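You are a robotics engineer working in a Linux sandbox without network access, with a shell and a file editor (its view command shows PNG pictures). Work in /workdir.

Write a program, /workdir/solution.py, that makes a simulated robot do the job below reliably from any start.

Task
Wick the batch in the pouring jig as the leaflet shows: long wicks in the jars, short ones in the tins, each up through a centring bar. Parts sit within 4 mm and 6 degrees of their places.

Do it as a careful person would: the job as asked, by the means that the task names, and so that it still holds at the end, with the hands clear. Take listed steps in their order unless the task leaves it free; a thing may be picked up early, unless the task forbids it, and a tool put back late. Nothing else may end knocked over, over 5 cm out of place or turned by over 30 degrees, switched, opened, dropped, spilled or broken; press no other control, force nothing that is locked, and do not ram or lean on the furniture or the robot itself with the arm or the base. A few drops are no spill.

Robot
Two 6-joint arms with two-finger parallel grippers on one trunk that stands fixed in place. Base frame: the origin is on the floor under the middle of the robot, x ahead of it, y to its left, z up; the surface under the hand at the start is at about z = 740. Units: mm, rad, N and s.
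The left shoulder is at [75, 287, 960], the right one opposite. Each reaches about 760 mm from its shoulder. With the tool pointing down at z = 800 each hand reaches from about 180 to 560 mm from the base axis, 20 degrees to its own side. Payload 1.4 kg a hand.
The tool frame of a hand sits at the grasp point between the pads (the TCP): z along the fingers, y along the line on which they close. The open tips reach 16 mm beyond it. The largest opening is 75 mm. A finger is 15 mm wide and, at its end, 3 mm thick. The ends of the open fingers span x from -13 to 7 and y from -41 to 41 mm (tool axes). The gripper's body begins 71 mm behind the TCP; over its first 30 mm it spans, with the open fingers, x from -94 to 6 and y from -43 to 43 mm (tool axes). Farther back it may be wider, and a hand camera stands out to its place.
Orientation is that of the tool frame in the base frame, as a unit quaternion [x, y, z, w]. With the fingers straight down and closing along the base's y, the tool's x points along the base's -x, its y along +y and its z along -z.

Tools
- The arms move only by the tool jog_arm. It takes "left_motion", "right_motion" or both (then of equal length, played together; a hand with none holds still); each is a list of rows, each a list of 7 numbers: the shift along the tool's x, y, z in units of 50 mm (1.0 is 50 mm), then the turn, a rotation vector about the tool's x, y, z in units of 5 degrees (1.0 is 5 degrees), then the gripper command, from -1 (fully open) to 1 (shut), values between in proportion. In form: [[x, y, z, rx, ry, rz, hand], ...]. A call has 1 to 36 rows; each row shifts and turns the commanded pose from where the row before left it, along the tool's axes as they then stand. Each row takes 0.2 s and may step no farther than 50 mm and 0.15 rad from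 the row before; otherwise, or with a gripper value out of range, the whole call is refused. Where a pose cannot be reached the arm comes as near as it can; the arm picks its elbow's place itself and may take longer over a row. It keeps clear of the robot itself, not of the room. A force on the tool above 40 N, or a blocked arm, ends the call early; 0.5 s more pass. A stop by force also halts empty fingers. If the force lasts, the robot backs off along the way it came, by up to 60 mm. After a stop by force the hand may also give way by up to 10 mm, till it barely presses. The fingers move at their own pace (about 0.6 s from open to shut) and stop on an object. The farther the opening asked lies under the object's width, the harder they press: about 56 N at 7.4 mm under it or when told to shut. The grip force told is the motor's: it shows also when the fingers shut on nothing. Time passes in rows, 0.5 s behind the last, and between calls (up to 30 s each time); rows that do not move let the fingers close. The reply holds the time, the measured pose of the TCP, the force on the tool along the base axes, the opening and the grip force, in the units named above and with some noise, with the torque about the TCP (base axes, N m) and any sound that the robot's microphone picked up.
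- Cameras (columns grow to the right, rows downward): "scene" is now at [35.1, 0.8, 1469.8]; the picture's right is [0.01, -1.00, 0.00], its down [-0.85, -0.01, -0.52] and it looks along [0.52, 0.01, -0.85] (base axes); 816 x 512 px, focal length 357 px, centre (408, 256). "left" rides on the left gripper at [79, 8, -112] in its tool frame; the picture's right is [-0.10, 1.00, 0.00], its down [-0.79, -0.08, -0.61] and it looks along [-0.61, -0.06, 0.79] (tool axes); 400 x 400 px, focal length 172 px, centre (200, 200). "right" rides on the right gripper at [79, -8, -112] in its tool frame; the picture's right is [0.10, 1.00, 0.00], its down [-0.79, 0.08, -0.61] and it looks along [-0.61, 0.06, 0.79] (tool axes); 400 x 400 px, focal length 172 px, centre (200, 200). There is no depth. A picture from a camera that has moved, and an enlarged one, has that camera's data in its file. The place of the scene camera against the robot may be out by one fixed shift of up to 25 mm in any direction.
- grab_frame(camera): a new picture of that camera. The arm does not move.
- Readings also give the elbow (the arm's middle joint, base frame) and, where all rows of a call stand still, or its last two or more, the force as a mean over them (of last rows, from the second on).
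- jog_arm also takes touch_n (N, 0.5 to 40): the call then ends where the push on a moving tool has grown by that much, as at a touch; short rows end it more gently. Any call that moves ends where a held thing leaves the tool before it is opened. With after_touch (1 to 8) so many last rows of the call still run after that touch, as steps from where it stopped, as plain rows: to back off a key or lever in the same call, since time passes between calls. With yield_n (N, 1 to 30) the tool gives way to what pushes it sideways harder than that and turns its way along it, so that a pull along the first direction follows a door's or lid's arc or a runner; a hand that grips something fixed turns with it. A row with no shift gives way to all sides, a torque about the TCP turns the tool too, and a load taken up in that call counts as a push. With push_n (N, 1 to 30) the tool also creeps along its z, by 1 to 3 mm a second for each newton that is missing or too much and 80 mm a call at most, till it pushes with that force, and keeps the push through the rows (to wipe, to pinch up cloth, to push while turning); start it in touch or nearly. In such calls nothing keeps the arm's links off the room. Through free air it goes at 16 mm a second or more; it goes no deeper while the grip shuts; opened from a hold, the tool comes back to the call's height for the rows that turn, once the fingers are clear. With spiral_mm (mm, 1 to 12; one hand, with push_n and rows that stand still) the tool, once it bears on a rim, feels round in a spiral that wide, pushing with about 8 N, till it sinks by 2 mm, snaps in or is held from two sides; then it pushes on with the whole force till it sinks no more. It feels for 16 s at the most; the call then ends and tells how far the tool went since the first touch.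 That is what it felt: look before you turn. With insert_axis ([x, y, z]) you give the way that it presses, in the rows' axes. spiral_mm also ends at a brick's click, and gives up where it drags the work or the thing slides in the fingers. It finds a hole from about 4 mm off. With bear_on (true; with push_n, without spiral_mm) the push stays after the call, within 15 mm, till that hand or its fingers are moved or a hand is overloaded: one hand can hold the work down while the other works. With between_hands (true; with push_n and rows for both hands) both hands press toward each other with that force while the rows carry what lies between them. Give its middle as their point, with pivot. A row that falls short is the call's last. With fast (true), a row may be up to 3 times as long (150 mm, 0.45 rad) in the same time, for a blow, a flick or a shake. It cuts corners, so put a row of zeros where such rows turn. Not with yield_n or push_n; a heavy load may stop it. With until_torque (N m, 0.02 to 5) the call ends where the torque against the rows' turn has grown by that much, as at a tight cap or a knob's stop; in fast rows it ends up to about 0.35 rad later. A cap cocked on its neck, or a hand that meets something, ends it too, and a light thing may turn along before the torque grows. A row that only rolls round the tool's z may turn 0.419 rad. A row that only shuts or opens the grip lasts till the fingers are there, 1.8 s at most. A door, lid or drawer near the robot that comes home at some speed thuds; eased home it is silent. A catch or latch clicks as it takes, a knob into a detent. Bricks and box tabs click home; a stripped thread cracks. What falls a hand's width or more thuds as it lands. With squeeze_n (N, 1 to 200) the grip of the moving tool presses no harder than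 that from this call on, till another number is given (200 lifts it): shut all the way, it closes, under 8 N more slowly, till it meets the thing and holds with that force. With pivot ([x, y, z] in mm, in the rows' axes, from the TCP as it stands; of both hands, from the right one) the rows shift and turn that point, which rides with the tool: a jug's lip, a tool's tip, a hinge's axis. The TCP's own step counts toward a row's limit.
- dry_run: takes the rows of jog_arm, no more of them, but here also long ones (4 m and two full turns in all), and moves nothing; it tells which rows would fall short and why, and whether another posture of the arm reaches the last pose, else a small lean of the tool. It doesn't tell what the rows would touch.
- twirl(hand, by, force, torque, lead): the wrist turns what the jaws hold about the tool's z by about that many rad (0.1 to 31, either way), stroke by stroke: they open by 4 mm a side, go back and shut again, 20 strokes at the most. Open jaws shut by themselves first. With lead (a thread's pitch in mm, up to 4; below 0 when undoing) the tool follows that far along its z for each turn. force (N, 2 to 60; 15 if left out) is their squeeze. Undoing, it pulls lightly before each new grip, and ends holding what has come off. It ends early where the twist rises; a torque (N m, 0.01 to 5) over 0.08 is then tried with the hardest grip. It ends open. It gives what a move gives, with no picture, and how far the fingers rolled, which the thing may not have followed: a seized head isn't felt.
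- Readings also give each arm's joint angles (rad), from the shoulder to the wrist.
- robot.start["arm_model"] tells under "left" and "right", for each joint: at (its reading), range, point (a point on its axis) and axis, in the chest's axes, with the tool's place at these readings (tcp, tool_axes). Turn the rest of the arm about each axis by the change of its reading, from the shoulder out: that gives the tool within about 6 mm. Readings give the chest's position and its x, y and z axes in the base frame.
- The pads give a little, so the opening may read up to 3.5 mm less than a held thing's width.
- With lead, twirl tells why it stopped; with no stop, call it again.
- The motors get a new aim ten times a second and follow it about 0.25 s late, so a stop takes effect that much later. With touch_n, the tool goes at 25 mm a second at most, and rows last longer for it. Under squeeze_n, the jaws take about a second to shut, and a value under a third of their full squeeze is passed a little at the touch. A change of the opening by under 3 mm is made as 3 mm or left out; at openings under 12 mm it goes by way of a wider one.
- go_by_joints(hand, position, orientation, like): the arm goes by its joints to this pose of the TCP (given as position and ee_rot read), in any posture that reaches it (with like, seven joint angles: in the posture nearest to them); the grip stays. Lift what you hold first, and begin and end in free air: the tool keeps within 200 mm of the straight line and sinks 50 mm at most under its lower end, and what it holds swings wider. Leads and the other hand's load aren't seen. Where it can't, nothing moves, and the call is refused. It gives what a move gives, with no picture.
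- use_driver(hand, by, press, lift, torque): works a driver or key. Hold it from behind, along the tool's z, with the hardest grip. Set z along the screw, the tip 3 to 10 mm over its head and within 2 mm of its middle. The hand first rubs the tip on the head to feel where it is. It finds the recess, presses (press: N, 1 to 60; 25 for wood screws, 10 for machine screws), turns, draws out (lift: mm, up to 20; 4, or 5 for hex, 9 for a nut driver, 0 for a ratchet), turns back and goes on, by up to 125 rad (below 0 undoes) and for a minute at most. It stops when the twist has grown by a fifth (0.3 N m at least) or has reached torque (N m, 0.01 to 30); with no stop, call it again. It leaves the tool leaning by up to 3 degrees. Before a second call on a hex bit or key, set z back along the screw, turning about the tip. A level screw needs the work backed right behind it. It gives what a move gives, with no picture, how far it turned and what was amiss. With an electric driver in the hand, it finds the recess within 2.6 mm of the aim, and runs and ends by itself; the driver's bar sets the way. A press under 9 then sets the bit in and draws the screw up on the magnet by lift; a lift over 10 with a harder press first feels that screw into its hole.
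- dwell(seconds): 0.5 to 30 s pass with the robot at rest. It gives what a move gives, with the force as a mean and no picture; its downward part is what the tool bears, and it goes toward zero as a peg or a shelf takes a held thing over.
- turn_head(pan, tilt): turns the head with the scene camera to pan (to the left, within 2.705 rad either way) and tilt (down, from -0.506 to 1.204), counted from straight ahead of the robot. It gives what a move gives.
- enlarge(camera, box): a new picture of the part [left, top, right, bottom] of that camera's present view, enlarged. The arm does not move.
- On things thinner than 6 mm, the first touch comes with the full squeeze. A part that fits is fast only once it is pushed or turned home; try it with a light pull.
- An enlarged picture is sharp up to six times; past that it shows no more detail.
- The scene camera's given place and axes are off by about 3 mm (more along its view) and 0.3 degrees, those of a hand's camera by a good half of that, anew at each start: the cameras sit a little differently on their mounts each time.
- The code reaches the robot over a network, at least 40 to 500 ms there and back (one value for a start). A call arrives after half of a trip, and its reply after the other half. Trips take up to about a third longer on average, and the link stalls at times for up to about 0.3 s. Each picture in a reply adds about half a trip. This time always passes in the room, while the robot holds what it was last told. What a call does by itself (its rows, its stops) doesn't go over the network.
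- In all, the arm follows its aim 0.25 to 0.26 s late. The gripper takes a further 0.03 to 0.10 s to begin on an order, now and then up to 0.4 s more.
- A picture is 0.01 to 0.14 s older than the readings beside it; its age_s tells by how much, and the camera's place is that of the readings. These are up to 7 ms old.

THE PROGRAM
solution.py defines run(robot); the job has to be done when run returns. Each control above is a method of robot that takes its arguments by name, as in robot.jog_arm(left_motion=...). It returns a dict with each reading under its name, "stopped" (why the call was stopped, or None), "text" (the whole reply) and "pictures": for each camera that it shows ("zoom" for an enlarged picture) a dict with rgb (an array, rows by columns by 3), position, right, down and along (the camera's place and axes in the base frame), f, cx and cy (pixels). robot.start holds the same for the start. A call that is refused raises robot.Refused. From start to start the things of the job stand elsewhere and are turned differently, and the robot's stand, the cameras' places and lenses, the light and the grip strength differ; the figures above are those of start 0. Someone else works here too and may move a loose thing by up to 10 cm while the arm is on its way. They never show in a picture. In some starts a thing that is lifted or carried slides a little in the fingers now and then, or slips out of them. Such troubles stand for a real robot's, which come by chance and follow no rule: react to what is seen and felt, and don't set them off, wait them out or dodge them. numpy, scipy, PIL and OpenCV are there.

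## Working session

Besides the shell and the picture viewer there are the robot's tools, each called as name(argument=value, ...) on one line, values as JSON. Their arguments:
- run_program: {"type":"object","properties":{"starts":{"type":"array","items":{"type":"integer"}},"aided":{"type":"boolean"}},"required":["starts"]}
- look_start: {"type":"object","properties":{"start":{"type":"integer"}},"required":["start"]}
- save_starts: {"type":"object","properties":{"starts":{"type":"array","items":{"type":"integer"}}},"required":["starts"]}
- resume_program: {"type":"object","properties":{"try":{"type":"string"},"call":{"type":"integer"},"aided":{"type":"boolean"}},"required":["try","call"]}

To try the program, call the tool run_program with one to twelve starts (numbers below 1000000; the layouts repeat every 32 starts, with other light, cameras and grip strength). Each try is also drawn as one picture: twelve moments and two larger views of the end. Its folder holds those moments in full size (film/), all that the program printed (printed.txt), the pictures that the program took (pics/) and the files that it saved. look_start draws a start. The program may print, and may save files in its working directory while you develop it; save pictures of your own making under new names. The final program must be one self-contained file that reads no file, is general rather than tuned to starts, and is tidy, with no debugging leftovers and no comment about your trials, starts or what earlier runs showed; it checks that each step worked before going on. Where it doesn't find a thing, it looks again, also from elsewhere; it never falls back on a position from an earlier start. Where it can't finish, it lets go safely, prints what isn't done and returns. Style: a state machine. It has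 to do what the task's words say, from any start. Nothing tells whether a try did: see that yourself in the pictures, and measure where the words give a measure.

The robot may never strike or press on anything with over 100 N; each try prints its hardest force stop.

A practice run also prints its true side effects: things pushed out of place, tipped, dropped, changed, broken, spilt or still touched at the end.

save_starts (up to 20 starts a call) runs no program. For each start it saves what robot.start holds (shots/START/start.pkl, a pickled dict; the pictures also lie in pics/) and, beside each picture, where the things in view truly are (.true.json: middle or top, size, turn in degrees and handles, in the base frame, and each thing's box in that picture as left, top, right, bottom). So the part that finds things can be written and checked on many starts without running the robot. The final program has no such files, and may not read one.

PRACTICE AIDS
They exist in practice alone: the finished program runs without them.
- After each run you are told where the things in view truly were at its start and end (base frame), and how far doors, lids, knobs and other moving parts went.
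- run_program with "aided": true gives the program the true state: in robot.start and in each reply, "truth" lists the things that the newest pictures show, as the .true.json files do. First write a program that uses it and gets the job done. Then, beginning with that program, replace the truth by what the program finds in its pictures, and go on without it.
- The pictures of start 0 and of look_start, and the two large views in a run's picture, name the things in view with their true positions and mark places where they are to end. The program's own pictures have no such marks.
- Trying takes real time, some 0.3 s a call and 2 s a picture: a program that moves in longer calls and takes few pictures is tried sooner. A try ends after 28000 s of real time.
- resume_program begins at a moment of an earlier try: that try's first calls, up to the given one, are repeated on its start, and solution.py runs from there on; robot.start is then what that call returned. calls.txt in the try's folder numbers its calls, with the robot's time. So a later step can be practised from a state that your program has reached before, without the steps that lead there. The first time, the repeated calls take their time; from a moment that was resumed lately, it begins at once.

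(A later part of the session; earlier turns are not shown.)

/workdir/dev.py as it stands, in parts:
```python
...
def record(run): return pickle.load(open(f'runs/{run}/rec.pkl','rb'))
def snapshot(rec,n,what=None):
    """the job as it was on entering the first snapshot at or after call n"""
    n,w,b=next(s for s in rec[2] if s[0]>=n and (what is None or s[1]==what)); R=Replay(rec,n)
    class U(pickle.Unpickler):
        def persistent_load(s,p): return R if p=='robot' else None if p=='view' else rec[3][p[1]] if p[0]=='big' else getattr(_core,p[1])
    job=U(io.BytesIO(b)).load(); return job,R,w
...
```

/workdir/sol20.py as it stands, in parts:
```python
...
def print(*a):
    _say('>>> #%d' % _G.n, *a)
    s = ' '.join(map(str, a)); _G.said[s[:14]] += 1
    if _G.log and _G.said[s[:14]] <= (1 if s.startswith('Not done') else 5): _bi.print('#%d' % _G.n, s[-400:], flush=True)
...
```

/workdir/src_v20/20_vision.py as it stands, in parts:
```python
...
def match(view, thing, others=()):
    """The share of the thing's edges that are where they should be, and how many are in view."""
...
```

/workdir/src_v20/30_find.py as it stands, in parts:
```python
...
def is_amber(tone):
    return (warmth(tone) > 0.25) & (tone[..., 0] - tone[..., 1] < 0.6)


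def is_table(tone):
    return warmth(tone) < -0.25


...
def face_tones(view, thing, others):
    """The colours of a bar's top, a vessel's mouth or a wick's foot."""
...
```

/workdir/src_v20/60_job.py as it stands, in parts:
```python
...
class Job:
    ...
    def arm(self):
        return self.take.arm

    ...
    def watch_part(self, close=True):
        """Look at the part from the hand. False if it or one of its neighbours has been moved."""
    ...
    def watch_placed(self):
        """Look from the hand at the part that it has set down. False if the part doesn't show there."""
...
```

```bash
cd /workdir; cat -n src/60_job.py
```

```text
     1	# --------------------------------------------------------------------------------------
     2	# The job
     3	# --------------------------------------------------------------------------------------
     4	
     5	STEPS = ((TIN, (1, 3)), (JAR, (0, 2, 4)), (SHORT_WICK, (1, 3)), (LONG_WICK, (0, 2, 4)),
     6	         (BAR, (1, 3)), (BAR, (0, 2, 4)))
     7	HIGH = TABLE + 155
     8	DETOUR = 6.0
     9	THREAD_AIMS = (-0.5, -3.0, 2.2, -0.5, -5.0)
    10	MOST_PICKS, MOST_SETBACKS = 40, 12
    11	
    12	
    13	def layer(kind):
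    14	    """Where in a pocket's stack a part of this kind comes."""
    15	    return 0 if kind in VESSELS else 1 if kind in WICKS else 2
    16	
    17	
    18	def width(kind, by_ends):
    19	    return 2 * (VESSEL_RADIUS if kind in VESSELS else STEM_RADIUS if kind in WICKS else HALF[BAR][not by_ends])
    20	
    21	
    22	def in_fingers(kind, tool, pose):
    23	    """Covariances of a step of a held part: as it was gripped, roughly so, and after sliding in the fingers."""
    24	    lever = np.cross(np.eye(3), pose[:3, 3] - tool[:3, 3]).T
    25	    to_step = np.block([[np.eye(3), lever], [np.zeros((3, 3)), np.eye(3)]]) @ np.kron(np.eye(2), tool[:3, :3])
    26	    firm = spread(0.3, 0.4, 0.1, 0.7, 1.0, 0) if kind in WICKS else spread(0.6, 0.6, 0.4, 0.7, 1.0, 1.0)
    27	    return (to_step @ firm @ to_step.T, 5 * to_step @ firm @ to_step.T,
    28	            to_step @ spread(2, 0.8, 2, 2, 7, 2) @ to_step.T + spread(0, 0, 5, 0, 0, 0))
    29	
    30	
    31	def sits_well(part, seat):
    32	    """Whether the part is in its seat, with something to spare. A wick is centred later by its bar."""
    33	    off = np.linalg.norm(part.position + part.top - seat.position - seat.top) / 2
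    34	    askew = abs(wrap(heading(part.pose) - heading(seat.pose), np.pi)) * (part.kind == BAR)
    35	    if part.kind in WICKS:
    36	        return lean(part.pose) < np.radians(9)
    37	    return off < 3.5 and max(lean(part.pose), askew) < np.radians(4.5)
    38	
    39	
    40	class State(enum.Enum):
    41	    SURVEY, CALIBRATE, SEARCH, CHOOSE, APPROACH, GRASP, CARRY, THREAD, SET_DOWN, CHECK, FINISH, DONE = range(12)
    42	
    43	
    44	class Job:
    45	    """The state machine. Each state does its part, checks it and names the next state."""
    46	
    47	    def __init__(self, robot):
    48	        self.robot = robot
    49	        self.arms = [Arm(robot, 'left'), Arm(robot, 'right')]
    50	        self.jig, self.loose, self.stacks, self.astray = None, [], [[] for _ in range(5)], {}
    51	        self.head_fix, self.head_view, self.failed = frame(), None, []
    52	        self.around = self.cloth = self.cells = self.doubt = None
    53	        self.calibrated, self.picks, self.setbacks, self.tries = False, 0, 0, 0
    54	        self.part = self.take = self.put = self.target = self.pocket = self.hold = self.firm_hold = None
    55	
    56	    def run(self):
    57	        state = State.SURVEY
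    58	        while state is not State.DONE:
    59	            try:
    60	                state = getattr(self, state.name.lower())()
    61	            except self.robot.Refused as refusal:
    62	                state = State.DONE if state is State.FINISH else self.setback(f'a call was refused: {refusal}')
    63	        for kind, pockets in STEPS:
    64	            for pocket in self.lacking(kind, pockets):
    65	                print(f'Not done: pocket {pocket + 1} has no {kind} in place')
    66	
    67	    # What is known of the table
    68	
    69	    @property
    70	    def things(self):
    71	        return [self.jig, *self.loose, *itertools.chain(*self.stacks)]
    72	
    73	    @property
    74	    def arm(self):
    75	        return self.take.arm
    76	
    77	    @property
    78	    def base(self):
    79	        """Where the robot's base is against what the head camera shows."""
    80	        return np.mean([arm.base for arm in self.arms], 0)
    81	
    82	    @property
    83	    def stack(self):
    84	        return [] if self.pocket is None else self.stacks[self.pocket]
    85	
    86	    @property
    87	    def wick(self):
    88	        """The wick that the part in hand is to be threaded on."""
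    89	        return self.stack[1] if self.part.kind == BAR and self.stack else None
    90	
    91	    def obstacles(self, *apart_from, also=()):
    92	        return Obstacles([thing for thing in [*self.things, *also] if thing not in apart_from],
    93	                         np.vstack([self.around, PLATE + self.base]), self.failed)
    94	
    95	    def seat(self, kind, pocket):
    96	        """The part as it should end in this pocket."""
    97	        vessel = TIN if pocket % 2 else JAR
    98	        height = SEAT + (0, FLOOR, HEIGHT[vessel] - LUG)[layer(kind)]
    99	        return Thing(kind, self.jig.pose @ frame([0, PITCH * (2 - pocket), height]))
   100	
   101	    def seats(self, last):
   102	        """All parts as they should end, up to those of this kind."""
   103	        return [self.seat(kind, pocket) for kind, pockets in STEPS for pocket in pockets if layer(kind) <= layer(last)]
   104	
   105	    def cornered(self):
   106	        """The loose parts that are much easier to take now than when the jig has been filled."""
   107	        for part in self.loose:
   108	            if part not in self.astray and footprint_gap(part, self.jig) < 100:
   109	                sooner = [other for other in self.loose if layer(other.kind) < layer(part.kind)]
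   110	                later = least_cost(grasps(part, self.arms, self.obstacles(part, *sooner, also=self.seats(part.kind))))
   111	                if later > 2 * DETOUR and later > least_cost(grasps(part, self.arms, self.obstacles(part))) + 1.5 * DETOUR:
   112	                    yield part
   113	
   114	    def missing(self, kind):
   115	        return COUNT[kind] - sum(thing.kind == kind for thing in self.things)
   116	
   117	    def take_note(self, parts):
   118	        """Add those of these parts to the loose ones that are still missing and have room to stand."""
   119	        for part in parts:
   120	            if self.missing(part.kind) > 0 and all(footprint_gap(part, other) > -3 for other in self.things):
   121	                self.loose.append(part)
   122	
   123	    def lacking(self, kind, pockets):
   124	        return [pocket for pocket in pockets if len(self.stacks[pocket]) <= layer(kind)]
   125	
   126	    def next_step(self):
   127	        """The kind of part that the leaflet asks for next, and the pockets that still lack it."""
   128	        for kind, pockets in STEPS:
   129	            if self.lacking(kind, pockets):
   130	                return kind, self.lacking(kind, pockets)
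   131	        return None, []
   132	
   133	    # Looking
   134	
   135	    def turn_head(self, pan):
   136	        self.robot.turn_head(pan=float(pan), tilt=1.0)
   137	        self.head_view = View([self.robot.grab_frame(camera='scene')['pictures']['scene']])
   138	        self.head_view.tone -= colour_cast(self.head_view)
   139	
   140	    def seek_jig(self):
   141	        """Look round for the jig and face it squarely. Gives the view that shows it, if any."""
   142	        for pan in (0.0, 0.7, -0.7):
   143	            self.turn_head(pan)
   144	            guess = guess_jig(self.head_view)
   145	            if guess is not None:
   146	                self.turn_head(heading(guess.pose))
   147	                view = self.look_from_head(guess)
   148	                given, self.jig = view.pose, find_jig(view)
   149	                if self.jig is not None:
   150	                    self.head_fix = view.pose @ inverse(given)
   151	                    return view
   152	        return None
   153	
   154	    def look_from_head(self, jig, columns=3, rows=2):
   155	        """A view of the table round the jig from the head, pasted from enlarged tiles."""
   156	        pixels = self.head_view.project(carry(jig.pose, grid([-260, 310], [-520, 500], [0, 100])))
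   157	        low, high = np.maximum(pixels.min(0), 0), np.minimum(pixels.max(0), self.head_view.grain.shape[::-1])
   158	        size = (high - low - 6) / (columns, rows)
   159	        tiles = [self.robot.enlarge(camera='scene', box=np.r_[corner, corner + size + 6].tolist())['pictures']['zoom']
   160	                 for corner in low + size * grid(range(columns), range(rows))]
   161	        view = View(tiles)
   162	        view.pose = self.head_fix @ view.pose
   163	        view.screen(frame(self.base), PLATE_FACES)
   164	        view.tone -= colour_cast(view)
   165	        return view
   166	
   167	    def watch_part(self, close=True):
   168	        """Look at the part from the hand. False if it or one of its neighbours has been moved."""
   169	        part, before = self.part, self.part.position
   170	        view = self.arm.look(carry(part.pose, skin(part.kind)))
   171	        if close and sighting(view, part, self.things) is None:
   172	            return True
   173	        belief = spread(2, 2, 2, 3, 3, 3 * (part.kind == BAR)) if part in self.astray else on_table(part.kind, 3)
   174	        return (self.arm.locate(view, self.things, {part: belief}) and np.linalg.norm(part.position - before) < 9
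   175	                and (sighting(view, part, self.things) or 0.0) > (0.55 if close else 0.4)
   176	                and not any(gone(view, thing, self.things) for thing in self.loose))
   177	
   178	    def watch_load(self, *also):
   179	        """Look from the hand: where it is, and how the part sits in it. False if the part is lost."""
   180	        arm, part = self.arm, self.part
   181	        part.pose = arm.pose @ self.hold
   182	        view = arm.look(np.vstack([carry(thing.pose, skin(thing.kind)) for thing in (part, *also)]))
   183	        arm.locate(view, self.things, screens=[part])
   184	        part.pose = arm.pose @ self.firm_hold
   185	        if refit(view, part, self.things, *in_fingers(part.kind, arm.pose, part.pose)):
   186	            self.firm_hold = inverse(arm.pose) @ part.pose
   187	        self.hold = inverse(arm.pose) @ part.pose
   188	        return self.gripping()
   189	
   190	    def watch_placed(self):
   191	        """Look from the hand at the part that it has set down. False if the part doesn't show there."""
   192	        arm, part = self.arm, self.part
   193	        part.pose = self.target.pose
   194	        view = arm.look(carry(part.pose, skin(part.kind)))
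   195	        arm.locate(view, self.things, screens=[part])
   196	        if self.pocket is None:
   197	            refit(view, part, self.things, on_table(part.kind, 2), on_table(part.kind, 8))
   198	        elif part.kind in WICKS:
   199	            return find_tip(view, part, self.things)
   200	        else:
   201	            yaw = 3 * (part.kind == BAR)
   202	            refit(view, part, self.things, spread(1, 1, 1, 1, 1, yaw), spread(4, 4, 4, 6, 6, 2 * yaw))
   203	        if self.wick:
   204	            self.wick.pose = frame(self.wick.position, swing(UP, unit(part.top - self.wick.position)))
   205	            top = HEIGHT[self.wick.kind]
   206	            self.tip_note = stem_share(view, self.wick, [*self.things, part], top - 22, top - 4, 2.5)
   207	            if (self.tip_note or 0.0) < 0.75:
   208	                return False
   209	        return sighted(view, part, self.things)
   210	
   211	    def vantages(self, arm, point, short=0.0):
   212	        """Poses of the hand over this point or a little short of it, with its camera at different sides."""
   213	        now = heading(arm.pose @ frame(rotation=DOWN))
   214	        for side in np.radians([70, -70, 140, -140, 30, -30]):
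   215	            place = np.r_[point[:2], HIGH] - short * turn('z', now + side)[:, 0]
   216	            poses = (frame(place, hand_axes(now + side, tilt)) for tilt in np.radians([0, 12, 24, 36, 50]))
   217	            yield from itertools.islice((pose for pose in poses if arm.leeway(pose) > 0.05), 1)
   218	
   219	    def in_sight(self, eye, points):
   220	        hidden = [thing.hides(eye, points, hollow=False) for thing in self.things]
   221	        return ~np.any([*hidden, blocked(eye - self.base, points - self.base, PLATE_FACES)], 0)
   222	
   223	    def doubts(self, view):
   224	        """Points of the table round the jig, each with how likely the view has missed a part there."""
   225	        cells = carry(self.jig.pose, grid(np.arange(-260, 311, 15), np.arange(-520, 501, 15), [1]))
   226	        cells = cells[self.in_sight(self.jig.position + 1e5 * UP, cells)]
   227	        return cells, 1 + 40 * np.mean([~self.in_sight(view.eye, cells + side) for side in 8 * compass(4)], 0)
   228	
   229	    # Moving
   230	
   231	    def park(self, arm):
   232	        if arm.aim is not None and not arm.parked:
   233	            arm.travel(arm.pose_at(PARKED), HIGH, 45)
   234	        if arm.aim is None or not arm.parked:
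   235	            arm.go_by_joints(PARKED)
   236	
   237	    def bring(self, arm, goal):
   238	        """Take one hand high over the goal, with the other out of its way."""
   239	        for other in self.arms:
   240	            if other is not arm:
   241	                self.park(other)
   242	        return arm.travel(goal, HIGH, 45)
   243	
   244	    def grasp_now(self):
   245	        """The chosen grasp, on the part as it is now believed to stand."""
   246	        azimuth = self.take.azimuth
   247	        if self.part.kind == BAR:
   248	            azimuth += wrap(heading(self.part.pose) - azimuth, np.pi / 2)
   249	        return grasp_pose(self.part, azimuth, self.take.style)
   250	
   251	    def gripping(self):
   252	        wanted = width(self.part.kind, self.take.style.by_ends)
   253	        return max(wanted - 4, 0.7) < self.arm.opening < wanted + 2.5
   254	
   255	    def entry(self):
   256	        """How high over its place the part is when it is about to enter it."""
   257	        if self.pocket is None:
   258	            return 0.0
   259	        below = self.stack[-1] if self.stack else self.jig
   260	        return below.top[2] - self.target.position[2] - LUG * (self.part.kind == BAR)
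   261	
   262	    def put_now(self, rise=0.0, at=None):
   263	        """The tool's pose that has the part, as it sits in the hand, upright over its place."""
   264	        axes = hand_axes(self.put.azimuth, self.put.style.tilt)
   265	        axes = swing(axes @ self.hold[:3, 2], UP) @ axes
   266	        if self.part.kind == BAR:
   267	            axes = turn('z', wrap(heading(self.target.pose) - heading(axes @ self.hold[:3, :3]), np.pi)) @ axes
   268	        place = self.target.position if at is None else np.r_[at[:2], self.target.position[2]]
   269	        return frame(place + rise * UP - axes @ self.hold[:3, 3], axes)
   270	
   271	    def lower(self, rise, slack, pace, at=None):
   272	        """Let the part down to this height over its place. False if it stays higher than the slack allows."""
   273	        goal = self.put_now(rise, at)
   274	        return self.arm.glide(goal, pace, learn=False) and self.arm.miss(goal, self.hold[:3, 3])[2] > -slack
   275	
   276	    # When a step fails
   277	
   278	    def setback(self, reason):
   279	        """Start again from a look at the whole table; a part in hand is dealt with first."""
   280	        if self.hold is not None:
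   281	            if self.gripping() and self.tries < len(THREAD_AIMS) + 3:
   282	                return self.try_again(reason)
   283	            reason = reason if self.gripping() else f'the {self.part.kind} has left the fingers'
   284	            self.let_go(self.take.opening)
   285	        print('Setback:', reason)
   286	        self.setbacks += 1
   287	        return State.SURVEY if self.setbacks < MOST_SETBACKS else State.FINISH
   288	
   289	    def miss(self, reason):
   290	        """A setback before the part is in hand: it is to be found anew, and taken another way."""
   291	        self.failed.append(self.grasp_now())
   292	        self.loose.remove(self.part)
   293	        return self.setback(reason)
   294	
   295	    def try_again(self, reason):
   296	        """Bring the part in hand to its place anew, and after some tries to a free place instead."""
   297	        print('Trying again:', reason)
   298	        self.tries += 1
   299	        if self.tries == len(THREAD_AIMS):
   300	            self.put_aside()
   301	        return State.CARRY
   302	
   303	    def put_aside(self):
   304	        key = (self.arm.name, self.take.style)
   305	        places = stopovers(self.part.kind, self.cloth, [self.arm], self.obstacles())
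   306	        places = [(place, there[key]) for place, there in places if key in there]
   307	        if places:
   308	            self.target, self.put = min(places, key=lambda entry: entry[1].cost)
   309	            self.pocket = None
   310	
   311	    def let_go(self, opening):
   312	        self.hold, self.part.pinched = None, False
   313	        self.arm.work_fingers(opening)
   314	
   315	    # States
   316	
   317	    def survey(self):
   318	        """Look over the table from the head. Parts that it cannot see stay where they were known to be."""
   319	        for arm in self.arms:
   320	            self.park(arm)
   321	        view = self.seek_jig() if self.jig is None else self.look_from_head(self.jig)
   322	        if view is None:
   323	            return self.setback('the jig is not in view')
   324	        known, self.loose = self.loose, list(self.astray)
   325	        self.take_note(find_parts(view, self.things))
   326	        self.take_note(part for part in known if not gone(view, part, self.things))
   327	        self.cells, self.doubt = self.doubts(view)
   328	        if self.calibrated:
   329	            return State.SEARCH
   330	        self.around, self.cloth = surroundings(view, self.things, heading(self.jig.pose))
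   331	        return State.CALIBRATE
   332	
   333	    def calibrate(self):
   334	        """Let each hand see the jig from a few sides, to learn where it really is."""
   335	        able = []
   336	        for arm in self.arms:
   337	            for back, aside, azimuth, tilt in ((50, 70, -20, 0), (70, 20, -50, 28), (30, 120, 15, 22), (60, 60, -75, 5)):
   338	                pose = arm.within_reach(self.jig.pose @ frame([-back, arm.side * aside, HIGH + 25 - TABLE],
   339	                                                              hand_axes(*np.radians([arm.side * azimuth, tilt]))))
   340	                if arm.leeway(pose) > 0.05 and self.bring(arm, pose):
   341	                    view = arm.look(carry(arm.pose, grid([0], [-50, 50], [-20, 20])))
   342	                    if arm.mount is arm.given_mount:
   343	                        arm.centre_camera(view)
   344	                    able += [arm] * arm.locate(view, self.things)
   345	            self.park(arm)
   346	        if not able:
   347	            return self.setback('no hand sees the jig')
   348	        self.arms, self.calibrated = [arm for arm in self.arms if arm in able], True
   349	        return State.SEARCH
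   350	
   351	    def search(self):
   352	        """While a part is missing, look from a hand at the likeliest place that is left."""
   353	        if not (any(map(self.missing, COUNT)) and self.doubt.any()):
   354	            return State.CHOOSE
   355	        group = max(cKDTree(self.cells).query_ball_point(self.cells, 75), key=lambda group: self.doubt[group].sum())
   356	        cells, doubt = self.cells[group], self.doubt[group]
   357	        self.doubt[group] //= 8
   358	        looks = [(arm, pose) for arm in self.arms for pose in self.vantages(arm, np.average(cells, 0, doubt), 25)]
   359	        gains = [-pose[2, 2] * doubt @ self.in_sight(carry(pose, arm.mount[:3, 3]), cells) for arm, pose in looks]
   360	        if looks:
   361	            arm, pose = looks[np.argmax(gains)]
   362	            arm.set_opening(WIDEST)
   363	            if self.bring(arm, pose):
   364	                view = arm.look(cells)
   365	                arm.locate(view, self.things)
   366	                self.take_note(find_parts(view, self.things))
   367	                slanting = np.hypot(*(self.cells - view.eye)[:, :2].T) > 60
   368	                self.doubt[slanting & view.sharp(self.cells) & view.shows(self.cells, self.things)] = 0
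   369	        return State.SEARCH
   370	
   371	    def choose(self):
   372	        """Pick the next part, its pocket and the grasp; by way of a free place if that is safer."""
   373	        kind, pockets = self.next_step()
   374	        if kind is None or self.picks == MOST_PICKS:
   375	            return State.FINISH
   376	        parts = [part for part in self.loose if part.kind == kind]
   377	        for part in itertools.islice(self.cornered(), 1):
   378	            parts = [part]
   379	        for part, pocket in self.astray.items():
   380	            kind, parts, pockets = part.kind, [part], [pocket]
   381	        if not parts:
   382	            return self.setback(f'no {kind} is in view')
   383	        takes = {part: grasps(part, self.arms, self.obstacles(part)) for part in parts}
   384	        puts = {pocket: grasps(self.seat(kind, pocket), self.arms,
   385	                               self.obstacles(*self.astray, *self.stacks[pocket] * (kind == BAR)), True)
   386	                for pocket in pockets if parts[0].kind == kind}
   387	        best, self.part, self.pocket = np.inf, parts[0], None
   388	        if puts:
   389	            ways = [[pair_up(takes[part], puts[pocket]) for pocket in pockets] for part in parts]
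   390	            costs = np.array([[way[0] for way in row] for row in ways])
   391	            row, column = min(zip(*linear_sum_assignment(np.minimum(costs, 30))), key=lambda cell: costs[cell])
   392	            self.part, self.pocket, self.target = parts[row], pockets[column], self.seat(kind, pockets[column])
   393	            best, self.take, self.put = ways[row][column]
   394	        onward = puts.get(self.pocket)
   395	        if best > DETOUR + least_cost(takes[self.part]) + (least_cost(onward) if onward else 0):
   396	            later = self.obstacles(self.part, also=[] if onward else self.seats(self.part.kind))
   397	            for place, there in stopovers(self.part.kind, self.cloth, self.arms, later):
   398	                cost, take, put = pair_up(takes[self.part], there)
   399	                cost += DETOUR + (pair_up(there, onward)[0] if onward else least_cost(there))
   400	                if cost < best:
   401	                    best, self.take, self.put, self.target, self.pocket = cost, take, put, place, None
   402	        self.picks += 1
   403	        return State.APPROACH if np.isfinite(best) else self.setback(f'no hand can take the {self.part.kind}')
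   404	
   405	    def approach(self):
   406	        arm = self.arm
   407	        arm.set_opening(self.take.opening)
   408	        if not self.bring(arm, self.grasp_now()):
   409	            return self.miss('the arm was stopped on its way')
   410	        if not (self.watch_part(close=False) and arm.glide(hover_pose(self.part, self.grasp_now()), 25)
   411	                and self.watch_part()):
   412	            return self.miss(f'the {self.part.kind} or a thing near it is not where it was')
   413	        return State.GRASP
   414	
   415	    def grasp(self):
   416	        arm, part, take = self.arm, self.part, self.take
   417	        room = min(take.gap, (take.opening - width(part.kind, take.style.by_ends)) / 2)
   418	        across, pinch = np.clip(room / 4, 0.6, 1.5), 8 * UP
   419	        over = shifted(hover_pose(part, self.grasp_now()), -12 * UP)
   420	        if not (arm.glide(over, 10) and arm.settle(over, pinch, across, 3)
   421	                and arm.glide(self.grasp_now(), 10, learn=False) and self.watch_part()
   422	                and arm.settle(self.grasp_now(), pinch, 1.5)):
   423	            return self.miss(f'the {part.kind} is not between the fingers')
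   424	        arm.work_fingers(0, 10.0 if part.kind in WICKS else 25.0)
   425	        hold = inverse(arm.pose) @ part.pose
   426	        hold[1, 3] -= carry(hold, (inverse(part.pose) @ arm.pose)[2, 3] * UP)[1]
   427	        if not self.gripping():
   428	            self.let_go(take.opening)
   429	            return self.miss(f'the fingers missed the {part.kind}')
   430	        self.loose.remove(part)
   431	        self.astray.pop(part, None)
   432	        self.hold, self.firm_hold, self.tries, part.pinched = hold, hold, 0, True
   433	        return State.CARRY
   434	
   435	    def carry(self):
   436	        """Lift the part and bring it over its place; a bar stops aside, to leave the wick in view."""
   437	        arm, part = self.arm, self.part
   438	        if not (arm.glide(shifted(arm.pose, 25 * UP), 10) and self.watch_load()):
   439	            return self.setback(f'the {part.kind} did not come up')
   440	        obstacles, load = self.obstacles(), faces(carry(self.hold, skin(part.kind)))
   441	        opening, goal = round(arm.opening), self.put_now(self.entry() + 15)
   442	        if self.wick:
   443	            along = self.jig.pose[:3, 1]
   444	            goal = shifted(goal, 28 * along * (-1 if along @ (goal @ arm.mount - goal)[:3, 3] > 0 else 1))
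   445	        height = HIGH + HEIGHT[part.kind]
   446	        while height > max(arm.pose[2, 3], goal[2, 3], TABLE) and all(
   447	                obstacles.near(pose[:3, 3]).gap(pose, opening, load) > 15 for pose in arm.route(goal, height - 8, 12)):
   448	            height -= 8
   449	        if not (arm.travel(goal, height, 25) and self.watch_load(self.target)):
   450	            return self.setback('the arm was stopped on its way')
   451	        if self.wick:
   452	            return State.THREAD
   453	        entry = self.entry()
   454	        if not (arm.glide(self.put_now(entry + 7), 15) and self.watch_load(self.target)
   455	                and arm.settle(self.put_now(entry + 4), self.hold[:3, 3], 2.0 if part.kind in WICKS else 0.7)):
   456	            return self.setback(f'the {part.kind} is not over its place')
   457	        return State.SET_DOWN
   458	
   459	    def thread(self):
   460	        """Bring the bar's hole down over the wick's tip. Each new try aims a little nearer or farther."""
   461	        arm, wick = self.arm, self.wick
   462	        seen = Thing(wick.kind, wick.pose)
   463	        found = find_tip(arm.view, seen, [thing for thing in self.things if thing is not wick] + [self.part])
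   464	        self.tip_note = found, seen.top - wick.top
   465	        if found:
   466	            wick.pose = seen.pose
   467	        sight = unit((wick.top - (self.put_now() @ arm.mount)[:3, 3]) * [1, 1, 0])
   468	        aim, entry = wick.top + THREAD_AIMS[self.tries % len(THREAD_AIMS)] * sight, self.entry()
   469	        if not (arm.glide(self.put_now(entry + 7, aim), 15) and self.watch_load(self.target)
   470	                and arm.settle(self.put_now(entry + 4, aim), self.hold[:3, 3], 0.7)):
   471	            return self.setback('the bar is not over the wick')
   472	        if not (self.lower(entry - 5, 3.5, 3, aim) and self.lower(entry - 12, 6, 4, aim)):
   473	            return self.setback('the bar did not go over the wick')
   474	        return State.SET_DOWN
   475	
   476	    def set_down(self):
   477	        arm, part = self.arm, self.part
   478	        if self.stack and not (self.lower(10, 8, 8) and self.watch_load(self.target)
   479	                               and arm.settle(self.put_now(7 if self.wick else 5), self.hold[:3, 3], 0.7, 2.0)):
   480	            return self.setback(f'the {part.kind} was caught on its way down')
   481	        if not self.lower(-2.0, 6, 3):
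   482	            return self.setback(f'the {part.kind} did not come down into its place')
   483	        self.let_go(self.put.opening)
   484	        return State.CHECK
   485	
   486	    def check(self):
   487	        """Draw the hand back and see that the part is where it should be, from other sides if need be."""
   488	        arm, part = self.arm, self.part
   489	        arm.glide(hover_pose(max([self.target, *self.stack], key=lambda thing: thing.top[2]), arm.pose), 10)
   490	        vantages = itertools.islice(self.vantages(arm, self.target.position), 3)
   491	        seen = self.watch_placed()
   492	        while not (seen and sits_well(part, self.target) or self.pocket is None and seen):
   493	            pose = next(vantages, None)
   494	            if pose is None:
   495	                break
   496	            seen = arm.travel(pose, HIGH, 45) and self.watch_placed()
   497	        if not seen:
   498	            return self.setback(f'the {part.kind} does not show at its place')
   499	        if self.pocket is not None and sits_well(part, self.target):
   500	            self.stack.append(part)
   501	            return State.CHOOSE
   502	        self.loose.append(part)
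   503	        if self.pocket is not None:
   504	            print(f'Trying again: the {part.kind} sits badly')
   505	            self.astray[part] = self.pocket
   506	        return State.CHOOSE
   507	
   508	    def finish(self):
   509	        for arm in self.arms:
   510	            self.park(arm)
   511	        self.look_from_head(self.jig)
   512	        return State.DONE
   513	
   514	
   515	def run(robot):
   516	    Job(robot).run()
```

```bash
cd /workdir; cat harness.py; cat build.sh; cat ed.py; cat dev.py; cat show.sh
```

```text
# ---------------- development harness ----------------
import pickle as _pk, time as _time, traceback as _tb, os as _os, sys as _sys, io as _io, signal as _sig, faulthandler as _fh, builtins as _bi
np.set_printoptions(precision=1, suppress=True, linewidth=220)
_U = np.r_[1, 1, 1, 57.3, 57.3, 57.3]
_NAME = {'amber jar': JAR, 'low tin': TIN, 'long wick': LONG_WICK, 'short wick': SHORT_WICK, 'centring bar': BAR}
class _G: said = collections.Counter(); n = 0; truth = None; t = 0; job = None; view = None; hook = None; force = None; snaps = []; big = {}; t0 = 0; loc = ''; log = None
class _Dog(BaseException): pass
def _say(*a):
    s = ' '.join(str(x) for x in a)
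    if _G.log: _G.log.write(s + '\n'); _G.log.flush()
    else: _bi.print(s)
def print(*a):
    _say('>>> #%d' % _G.n, *a)
    s = ' '.join(map(str, a)); _G.said[s[:14]] += 1
    if _G.log and _G.said[s[:14]] <= (1 if s.startswith('Not done') else 5): _bi.print('#%d' % _G.n, s[-400:], flush=True)
def _bite(*a): raise _Dog('watchdog')
def _arm_dog(on):
    try: _sig.setitimer(_sig.ITIMER_PROF, 100 if on else 0)
    except Exception: pass
    try: _fh.dump_traceback_later(300, exit=True, file=_sys.__stderr__) if on else _fh.cancel_dump_traceback_later()
    except Exception: pass
class _Recorder:
    def __init__(s, robot): s._r, s.start, s.Refused, s.log = robot, robot.start, robot.Refused, []
    def __getattr__(s, name):
        def call(**kw):
            _G.n += 1
            if _G.n > 2200 or _time.time() - _G.t0 > 2700: raise _Dog('too long')
            _arm_dog(False)
            try: r = getattr(s._r, name)(**kw)
            except s.Refused as e:
                s.log.append((name, kw, str(e))); print('REFUSED', name, e); raise
            finally: _arm_dog(True)
            d = dict(r); d['pictures'] = {k: {a: (cv2.imencode('.png', b, [16, 1])[1] if a == 'rgb' else b) for a, b in p.items()} for k, p in (r.get('pictures') or {}).items()}
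            s.log.append((name, kw, d))
            if r.get('truth'): _G.truth = r['truth']
            _G.t = r.get('t', _G.t)
            if 'left_force' in r: _G.force = r
            if r.get('stopped'): print('STOPPED', r['stopped'])
            extra = [l for l in r['text'].split('\n') if name == 'jog_arm' and not l.startswith(('t:', 'left', 'right', 'chest', 'head', 'truth'))]
            if extra: _say('TEXT', extra)
            return r
        return call
class _Snap(_pk.Pickler):
    def persistent_id(s, o):
        if isinstance(o, _Recorder): return 'robot'
        if isinstance(o, View): return 'view'
        if isinstance(o, np.ndarray) and o.size > 1000: _G.big[id(o)] = o; return ('big', id(o))
        if isinstance(o, type) and o.__name__ in ('Thing', 'Arm', 'Grasp', 'Job', 'State', 'Style', 'Plan'): return ('class', o.__name__)
def _snap(what):
    try: f = _io.BytesIO(); _Snap(f).dump(_G.job); _G.snaps.append((_G.n, what, f.getvalue()))
    except Exception as e: _G.snaps.append((_G.n, what, repr(e)))
def _true(part):
    """truth of the part relative to the believed pose (world shifted onto the true jig)"""
    if not _G.truth or _G.job.jig is None: return ''
    j = _G.job.jig.position; M = frame([385 + 50 * round((j[0] - 385) / 50), 20 + 50 * round((j[1] - 20) / 50), 740]) @ inverse(_G.job.jig.pose)
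    c = carry(M, (part.position + part.top) / 2); L = [t for t in _G.truth if _NAME.get(t['name']) == part.kind]
    if not L: return 'true: unseen'
    t = min(L, key=lambda t: np.linalg.norm(c - t['centre']))
    return 'true-est %s tilt %s/%.1f' % (t['centre'] - c, t['tilt'], np.degrees(lean(part.pose))) + (' yaw %.1f' % np.degrees(wrap(np.radians(t['yaw']) - heading(M @ part.pose), np.pi)) if part.kind == BAR else '')
def _wrap(cls, name, after):
    f = getattr(cls, name, None)
    if f is None: return
    def g(self, *a, **k):
        p0 = self.pose if cls is Arm else None; n0 = _G.n
        if cls is Job: _snap(name)
        r = f(self, *a, **k)
        try: after(self, r, p0, n0, *a, **k)
        except Exception: _say('log error', _tb.format_exc())
        return r
    setattr(cls, name, g)
def _seen(what):
    def f(job, r, p0, n0, *a, **k):
        p = job.part; v = _G.view; s = sighting(v, p, job.things)
        x = ''
        if what == 'load': x = 'hold %s axis %s open %.1f' % (job.hold[:3, 3], job.hold[:3, 2] * 57.3, job.arm.opening) + ' fits %.2f/%.2f' % getattr(p, 'fits', (0, 0))
        if what == 'check': x = 'off %s top %s' % (step_between(job.target.pose, p.pose) * _U, p.top - job.target.top) + ' fits %.2f/%.2f' % getattr(p, 'fits', (0, 0)) + ' tip %s' % (job.wick and getattr(job, 'tip_note', ''),)
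        _say('  #%d %s %s s=%s loc %s | %s %s' % (_G.n, what, getattr(r, 'name', r), s and round(s, 2), _G.loc, x, _true(p)))
        if _G.hook: _G.hook(what, job, v)
    return f
def _loc(arm, r, p0, n0, view, *a, **k):
    _G.view = view; _G.loc = step_between(p0, arm.pose) * _U if r else 'FAILED'
    if not _G.job.calibrated: _say('  #%d cal' % _G.n, arm.name, _G.loc)
_wrap(Arm, 'locate', _loc)
_wrap(Arm, 'settle', lambda arm, r, p0, n0, goal, point, *a, **k: _say('  #%d settle %s n=%d from %s to %s' % (_G.n, r, _G.n - n0, carry(p0, point) - carry(goal, point), step_between(goal @ frame(point), arm.pose @ frame(point)) * _U)))
_wrap(Arm, 'glide', lambda arm, r, p0, n0, goal, *a, **k: _G.job.hold is not None and 'learn' in k and _say('  #%d glide %s F %s' % (_G.n, step_between(goal @ frame(_G.job.hold[:3, 3]), arm.pose @ frame(_G.job.hold[:3, 3])) * _U, np.array(_G.force[arm.name + '_force']))))
_wrap(Job, 'watch_part', _seen('part')); _wrap(Job, 'watch_load', _seen('load')); _wrap(Job, 'watch_placed', _seen('check'))
_wrap(Job, 'survey', lambda job, r, *a: _say('#%d SURVEY' % _G.n, dict(collections.Counter(t.kind for t in job.loose)), [len(s) for s in job.stacks]))
_wrap(Job, 'search', lambda job, r, *a: r is State.SEARCH and _say('#%d SEARCH' % _G.n, _G.view.eye, _G.loc, dict(collections.Counter(t.kind for t in job.loose)), job.doubt.sum()))
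def _chosen(job, r, *a):
    if r is State.APPROACH:
        t, p = job.take, job.put
        _say('#%d t=%.0f CHOOSE %s at %s -> %s %s tilt %.0f az %.0f/%.0f%s open %d gap %.0f/%.0f' % (_G.n, _G.t, job.part.kind, job.part.position[:2], job.pocket if job.pocket is not None else job.target.position, t.arm.name, np.degrees(t.style.tilt), np.degrees(wrap(t.azimuth)), np.degrees(wrap(p.azimuth)), ' ENDS' * t.style.by_ends + ' SLIDE' * (t.style.slide != 0), t.opening, t.gap, p.gap))
_wrap(Job, 'choose', _chosen)
_wrap(Job, 'thread', lambda job, r, *a: job.wick and _say('  tip', getattr(job, 'tip_note', ''), _true(job.wick)))
for _n in ('approach', 'grasp', 'carry', 'check', 'set_down', 'finish', 'calibrate', 'inspect', 'review'): _wrap(Job, _n, lambda *a, **k: None)
def run(robot):
    rec = _Recorder(robot); _G.n = 0; _G.t0 = _time.time(); _G.snaps = []; _G.said.clear(); replay = getattr(robot, 'replay', False) is True
    if not replay: _G.log = open('log.txt', 'w')
    try: _sig.signal(_sig.SIGPROF, _bite)
    except Exception as e: print('no signal watchdog', e)
    try:
        _arm_dog(True)
        _G.job = Job(rec); _G.job.run()
    except (Exception, _Dog): print(_tb.format_exc())
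    finally:
        _arm_dog(False)
        print('END t=%.0f real %.0f cpu %.0f' % (_G.t, _time.time() - _G.t0, _time.process_time()))
        if not replay: _pk.dump((robot.start, rec.log, _G.snaps, _G.big), open('rec.pkl', 'wb')); _G.log.close()
#!/bin/bash
# build.sh            -> core.py (module for offline use)
# build.sh clean      -> also solution.py = core.py
# build.sh FILE...    -> also solution.py = core.py + FILEs
cd /workdir; cat src/[0-9]*.py > core.py
if [ "$1" = clean ]; then cp core.py solution.py; elif [ -n "$1" ]; then cat core.py "$@" > solution.py; fi
V='src/20_vision.py'; G='src/10_geometry.py'; F='src/30_find.py'; A='src/40_arm.py'; P='src/50_plan.py'; J='src/60_job.py'; H='harness.py'
def sub(f,a,b,n=1):
    s=open(f).read(); assert s.count(a)>=1,(f,a); open(f,'w').write(s.replace(a,b) if n==0 else s.replace(a,b,n))
def between(f,a,b,new):
    """replace from the start of a up to (not including) b"""
    s=open(f).read(); i=s.index(a); j=s.index(b,i+1) if b else len(s); open(f,'w').write(s[:i]+new+s[j:])
from core import *
import json,glob,pickle,time,sys,os
from PIL import Image
np.set_printoptions(precision=2,suppress=True,linewidth=200)
NAME={'amber jar':JAR,'low tin':TIN,'long wick':LONG_WICK,'short wick':SHORT_WICK,'centring bar':BAR}
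def loadpic(f):
    f=f[:-4] if f.endswith('.png') else f
    p=json.load(open(f+'.json'))
    for k in ('position','right','down','along'): p[k]=np.array(p[k])
    p['rgb']=np.array(Image.open(f+'.png').convert('RGB')); return p
def rgb(v): return np.clip(np.exp(v.tone)-12,0,255).astype(np.uint8)
def overlay(v,things,scale=1,im=None,col=(0,255,0)):
    if im is None: im=cv2.resize(rgb(v),None,fx=scale,fy=scale,interpolation=cv2.INTER_CUBIC)
    for t in things:
        for u in v.project(edges(v,t,things)[:,:3])*scale: cv2.circle(im,(int(u[0]),int(u[1])),1,col,-1)
    return im
def crop(v,things,t,half=60,size=400,marks=True):
    c=(t.position+t.top)/2;u=v.project(c);h=half*v.f/v.depth(c);s=size/(2*h)
    A=np.array([[s,0,-s*(u[0]-h-.5)-.5],[0,s,-s*(u[1]-h-.5)-.5]]);im=cv2.warpAffine(rgb(v),A,(size,size),flags=cv2.INTER_CUBIC)
    if marks:
        for th in things:
            for w in (v.project(edges(v,th,things)[:,:3])-u+h)*s:
                if 0<=w[0]<size and 0<=w[1]<size: im[int(w[1]),int(w[0])]=(0,255,0) if th is t else (255,0,255);im[max(int(w[1])-1,0),int(w[0])]=im[int(w[1]),int(w[0])]
    return im
def label(im,s): cv2.putText(im,str(s),(3,14),cv2.FONT_HERSHEY_SIMPLEX,.45,(255,255,255),1);return im
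def save(f,ims,cols):
    h=max(i.shape[0] for i in ims);w=max(i.shape[1] for i in ims);cols=min(cols,len(ims))
    W=np.zeros((h*((len(ims)+cols-1)//cols),w*cols,3),np.uint8)
    for k,i in enumerate(ims): W[k//cols*h:k//cols*h+i.shape[0],k%cols*w:k%cols*w+i.shape[1]]=i
    Image.fromarray(W).save(f)
def truth007(s):
    T={}
    for L in json.load(open(f'runs/007_start{s}/truth.json')):
        for t in L or []: T[(t['name'],tuple(t['centre']))]=t
    return [standing(NAME[t['name']],t['centre'],np.radians(t['yaw'])) for t in T.values() if t['name'] in NAME]
def head007(s): return View([loadpic(f) for f in sorted(glob.glob(f'runs/007_start{s}/pics/*_zoom.png'))])

import io, core as _core
class Refused(Exception): pass
class Replay:
    replay=True; Refused=Refused
    def __init__(s,rec,n=0): s.start,s.log,s.n=rec[0],rec[1],n
    def __getattr__(s,name):
        def call(**kw):
            nm,k,r=s.log[s.n]; assert nm==name,(s.n,nm,name); s.n+=1
            if isinstance(r,str): raise Refused(r)
            return reply(r)
        return call
def reply(r):
    d=dict(r); d['pictures']={k:{a:(cv2.imdecode(b,1) if a=='rgb' else b) for a,b in p.items()} for k,p in r['pictures'].items()}; return d
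def record(run): return pickle.load(open(f'runs/{run}/rec.pkl','rb'))
def snapshot(rec,n,what=None):
    """the job as it was on entering the first snapshot at or after call n"""
    n,w,b=next(s for s in rec[2] if s[0]>=n and (what is None or s[1]==what)); R=Replay(rec,n)
    class U(pickle.Unpickler):
        def persistent_load(s,p): return R if p=='robot' else None if p=='view' else rec[3][p[1]] if p[0]=='big' else getattr(_core,p[1])
    job=U(io.BytesIO(b)).load(); return job,R,w
def pic(rec,n,scale=1):
    """picture of call number n (1-based)"""
    while isinstance(rec[1][n-1][2],str) or not rec[1][n-1][2]['pictures']: n-=1
    im=next(iter(reply(rec[1][n-1][2])['pictures'].values()))['rgb']
    return label(cv2.resize(im,None,fx=scale,fy=scale,interpolation=cv2.INTER_CUBIC),n)
def truth(rec,n):
    return next(r['truth'] for _,_,r in rec[1][:n][::-1] if not isinstance(r,str) and r.get('truth'))
#!/bin/bash
# show.sh RUN a b : log lines between these calls
awk -v a=$2 -v b=$3 '{ if (match($0,/#[0-9]+/)) {n=substr($0,RSTART+1,RLENGTH-1)+0}; if (n>=a && n<=b) print substr($0,1,200)}' runs/$1/log.txt
```

```bash
cd /workdir; export OMP_NUM_THREADS=1 OPENBLAS_NUM_THREADS=1; cat t31.py; python t31.py 'runs/0[12]*' 2>&1 | tail -50; grep -h TEXT runs/020_*/log.txt | cut -c1-200 | sort | uniq -c | sort -rn | head
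```

```text
# slides of the held part, from the truth in the records: hold (true centre in the tool frame by readings) between looks
from dev import *
import re
for d in sorted(glob.glob('runs/01[5-9]_*'))+sorted(glob.glob('runs/02*')):
    if not os.path.exists(d+'/log.txt'): continue
    last=None; out=[]
    for l in open(d+'/log.txt'):
        m=re.search(r'CHOOSE (\w+)',l)
        if m: kind=m.group(1); last=None
        m=re.search(r'#(\d+) load .*hold \[(.*?)\] axis \[(.*?)\].*true-est \[(.*?)\] tilt (\d+)/([\d.]+)',l)
        if m:
            h,a,e=[np.array(x.split(),float) for x in m.group(2,3,4)]
            if last is not None and (np.linalg.norm(h-last[0])>2.5 or np.linalg.norm(a-last[1])>3): out.append('#%s %s dh %s da %.0f err %s tilt %s/%s'%(m.group(1),kind,h-last[0],np.linalg.norm(a-last[1]),e,m.group(5),m.group(6)))
            elif last is None and int(m.group(5))>3: out.append('#%s %s first, tilt %s/%s err %s'%(m.group(1),kind,m.group(5),m.group(6),e))
            last=h,a
    if out: print(d); print('\n'.join('   '+o for o in out[:8]))
runs/015_start13
   #373 long dh [-2.7 -0.3  1.1] da 2 err [-3.7  0.7  1.1] tilt 1/1.5
runs/015_start14
   #509 bar dh [ 2.   0.  -3.2] da 3 err [ 0.1  0.  -0.5] tilt 0/2.8
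runs/015_start2
   #388 long dh [-2.9  0.3  1.7] da 2 err [-1.1 -2.7 -1.1] tilt 2/2.1
   #491 bar dh [ 1.8 -0.1 -2.5] da 3 err [ 0.7  0.8 -0.3] tilt 0/2.7
runs/015_start47
   #260 short dh [ 1.   0.1 -5.2] da 5 err [-0.1 -0.4 -1.4] tilt 5/4.1
   #275 short dh [-0.9 -0.2  3.7] da 4 err [-0.1 -0.4  2.1] tilt 0/4.1
   #281 short dh [ 1.7  0.2 -5.2] da 5 err [ 0.5 -1.5 -2.3] tilt 4/4.4
   #519 bar dh [ 1.8 -0.2 -3.3] da 3 err [0.4 1.4 0.2] tilt 0/2.4
   #611 bar dh [ 3.9  0.1 -2.3] da 13 err [-0.5  0.6  1.5] tilt 1/13.1
   #624 bar dh [-0.8 -0.1  3.4] da 12 err [-2.   0.1 -1.4] tilt 14/13.1
runs/019_start25
   #563 bar dh [ 4.8 -0.2  0. ] da 8 err [ 0.9 -0.   4.1] tilt 1/8.3
runs/019_start48
   #504 bar dh [0.2 0.  2.5] da 4 err [-1.1  0.1  1.6] tilt 3/3.4
runs/020_start66
   #56 bar dh [2.4 0.  1.1] da 6 err [ 1.6 -0.8 -0.6] tilt 1/4.8
runs/020_start72
   #122 tin dh [ 1.6 -0.1  5.5] da 2 err [ 0.5  0.3 -0. ] tilt 3/1.6
runs/020_start90
   #293 short dh [4.7 0.9 0.9] da 4 err [-2.9 -1.2  0.6] tilt 2/4.4
      1 TEXT ['stopped in row 6 (left hand): the held thing left the tool; the commanded pose is now the measured one']
```

```bash
cd /workdir; cat t44.py; cat t41.py; cat t42.py; cat plansim.py; ls runs | tr '\n' ' '; du -sh runs; df -h . | tail -1
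```

```text
# overlay of the part after watch_part at call n
from dev import *
ims=[]
for a in sys.argv[1:]:
    run,ns=a.split(':'); rec=record(run)
    for n in map(int,ns.split(',')):
        job,R,w=snapshot(rec,n-2,'watch_part'); p=job.part; r=job.watch_part(); v=job.arm.view
        print(n,r,match(v,p,job.things),right_colour(v,p,job.things),[(t.kind,np.round(t.position[:2])) for t in job.things if np.linalg.norm(t.position-p.position)<100])
        ims.append(label(crop(v,job.things,p,70,500),n))
save('v/m.png',ims,3)
# smoke test: replay a record through solution.py till the calls part ways
from dev import *
import solution as S
S._say=lambda *a: print(' '.join(map(str,a))[-600:])
S.run(Replay(record(sys.argv[1])))
from dev import *
rec=record(sys.argv[1])
for n,w,_ in rec[2]:
    if int(sys.argv[2])<=n<=int(sys.argv[3]) and w in('search','approach','carry','set_down','grasp'):
        job,R,_=snapshot(rec,n,w); a=[a for a in job.arms if a.name==sys.argv[4]][0]
        print(n,w,np.round(a.lag*1000).astype(int).tolist(),'aim-q',None if a.aim is None else np.round((a.aim-a.joints)*1000).astype(int),a.adrift)
from dev import *
import core
L=pickle.load(open('layouts.pkl','rb'))
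class Fake:
    Refused=Refused
    def __init__(s,st): s.start=st
def make(s):
    job=Job(Fake(pickle.load(open('shots/0/start.pkl','rb'))))
    jp,parts,job.around,job.cloth=L[s]; job.jig=Thing(JIG,jp); job.loose=[Thing(k,p) for k,p in parts]; job.calibrated=True
    return job
def sim(s):
    job=make(s); out=[]; t0=time.process_time(); core.print=lambda *a: out.append('!!'+' '.join(map(str,a))); gaps=[]; slow=0
    while True:
        t1=time.process_time(); r=job.choose(); slow=max(slow,time.process_time()-t1)
        if r is not State.APPROACH: break
        t,p,part=job.take,job.put,job.part; g=min(t.gap,p.gap); gaps.append(g)
        note='%s%s'%({JAR:'J',TIN:'T',LONG_WICK:'L',SHORT_WICK:'S',BAR:'B'}[part.kind],'>' if job.pocket is None else job.pocket)
        note+='%s%s%s'%('t%.0f'%np.degrees(t.style.tilt) if abs(t.style.tilt)>0.2 else '','E'*t.style.by_ends+'s'*(t.style.slide!=0),'g%.0f/%.0f'%(t.gap,p.gap) if g<7 else '')
        out.append(note); part.pose=job.target.pose
        if job.pocket is not None: job.loose.remove(part); job.stack.append(part)
    return '%2d %s | %.0fs max %.0f'%(s,' '.join(out),time.process_time()-t0,slow)
if __name__=='__main__':
    import multiprocessing as mp
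    S=list(map(int,sys.argv[1:])) or range(32)
    for r in mp.Pool(2).imap(sim,S): print(r,flush=True)
003_start0 004_start0 005_start0 005_start1 006_start0 007_start0 007_start1 007_start10 007_start11 007_start2 007_start3 007_start4 007_start5 007_start6 007_start7 007_start8 007_start9 008_start0 009_start0 010_start5 011_start3 012_start3 013_start3 014_start0 014_start5 015_start12 015_start13 015_start14 015_start2 015_start47 015_start48 016_start12 018_start17 019_start13 019_start14 019_start15 019_start17 019_start2 019_start20 019_start23 019_start24 019_start25 019_start26 019_start48 019_start9 020_start65 020_start66 020_start68 020_start70 020_start71 020_start72 020_start73 020_start74 020_start75 020_start81 020_start82 020_start90 5.7G	runs
/dev/vda        252G  7.8G   74G  10% /
```

```bash
cd /workdir; export OMP_NUM_THREADS=1 OPENBLAS_NUM_THREADS=1; cat > reg.py <<'EOF'
# regression: replay every watch_part / watch_placed snapshot of these runs with the present code; print verdict changes and statistics
from dev import *
import re, multiprocessing as mp
def one(d):
    run=os.path.basename(d); rec=record(run); out=[]; old={}
    for l in open(d+'/log.txt'):
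        m=re.match(r'  #(\d+) (part|check) (True|False)',l)
        if m: old[int(m.group(1))]=m.group(3)=='True'
    last=None
    for n,w,_ in rec[2]:
        if w=='approach': first=True
        if w!=WHAT or n+2 not in old: continue
        job,R,_=snapshot(rec,n,w); p=job.part
        try: r=bool(job.watch_part(close=not first) if w=='watch_part' else job.watch_placed())
        except Exception as e: out.append((run,n+2,p.kind,repr(e))); continue
        first=False; v=job.arm.view; tone=face_tones(v,p,job.things)
        out.append((run,n+2,p.kind,old[n+2],r,round(match(v,p,job.things)[0],2),round(float(is_amber(tone).mean()),2) if len(tone) else None,round(float(is_table(tone).mean()),2) if len(tone) else None))
    return out
if __name__=='__main__':
    WHAT=sys.argv[1]; D=sorted(sum((glob.glob(a) for a in sys.argv[2:]),[]))
    A=sum(mp.Pool(2).map(one,D,1),[]); pickle.dump(A,open('reg.pkl','wb')); print(len(A))
    for a in A:
        if len(a)==4 or not (a[3] and a[4]): print(a)
EOF
./build.sh; time python reg.py watch_part 'runs/020_*'
```

```text
540
('020_start70', 154, 'jar', False, False, 0.03, 0.0, 1.0)
('020_start71', 137, 'jar', False, False, 0.05, 0.0, 1.0)
('020_start71', 147, 'jar', False, False, 0.95, 0.54, 0.04)
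('020_start71', 157, 'jar', False, False, 0.95, 0.54, 0.04)
('020_start73', 294, 'jar', False, False, 0.94, 0.5, 0.04)
('020_start73', 388, 'jar', False, False, 0.54, 0.92, 0.0)
('020_start73', 399, 'jar', False, False, 0.4, 0.96, 0.0)
('020_start73', 410, 'jar', False, False, 0.31, 1.0, 0.0)
('020_start73', 420, 'jar', False, False, 0.9, 1.0, 0.0)
('020_start73', 430, 'jar', False, False, 0.85, 1.0, 0.0)
('020_start73', 442, 'jar', False, False, 0.89, 1.0, 0.0)
('020_start73', 452, 'jar', False, False, 1.0, 0.96, 0.0)
('020_start73', 462, 'jar', False, False, 0.55, 1.0, 0.0)
('020_start73', 473, 'jar', False, False, 0.78, 0.96, 0.0)
('020_start73', 484, 'jar', False, False, 0.26, 0.96, 0.0)
('020_start73', 495, 'jar', False, False, 0.18, 0.96, 0.0)
('020_start75', 76, 'tin', False, False, 0.0, 0.0, 1.0)
('020_start81', 163, 'jar', False, False, 0.08, 0.0, 1.0)
real	1m26.066s
user	2m41.777s
sys	0m2.010s
```

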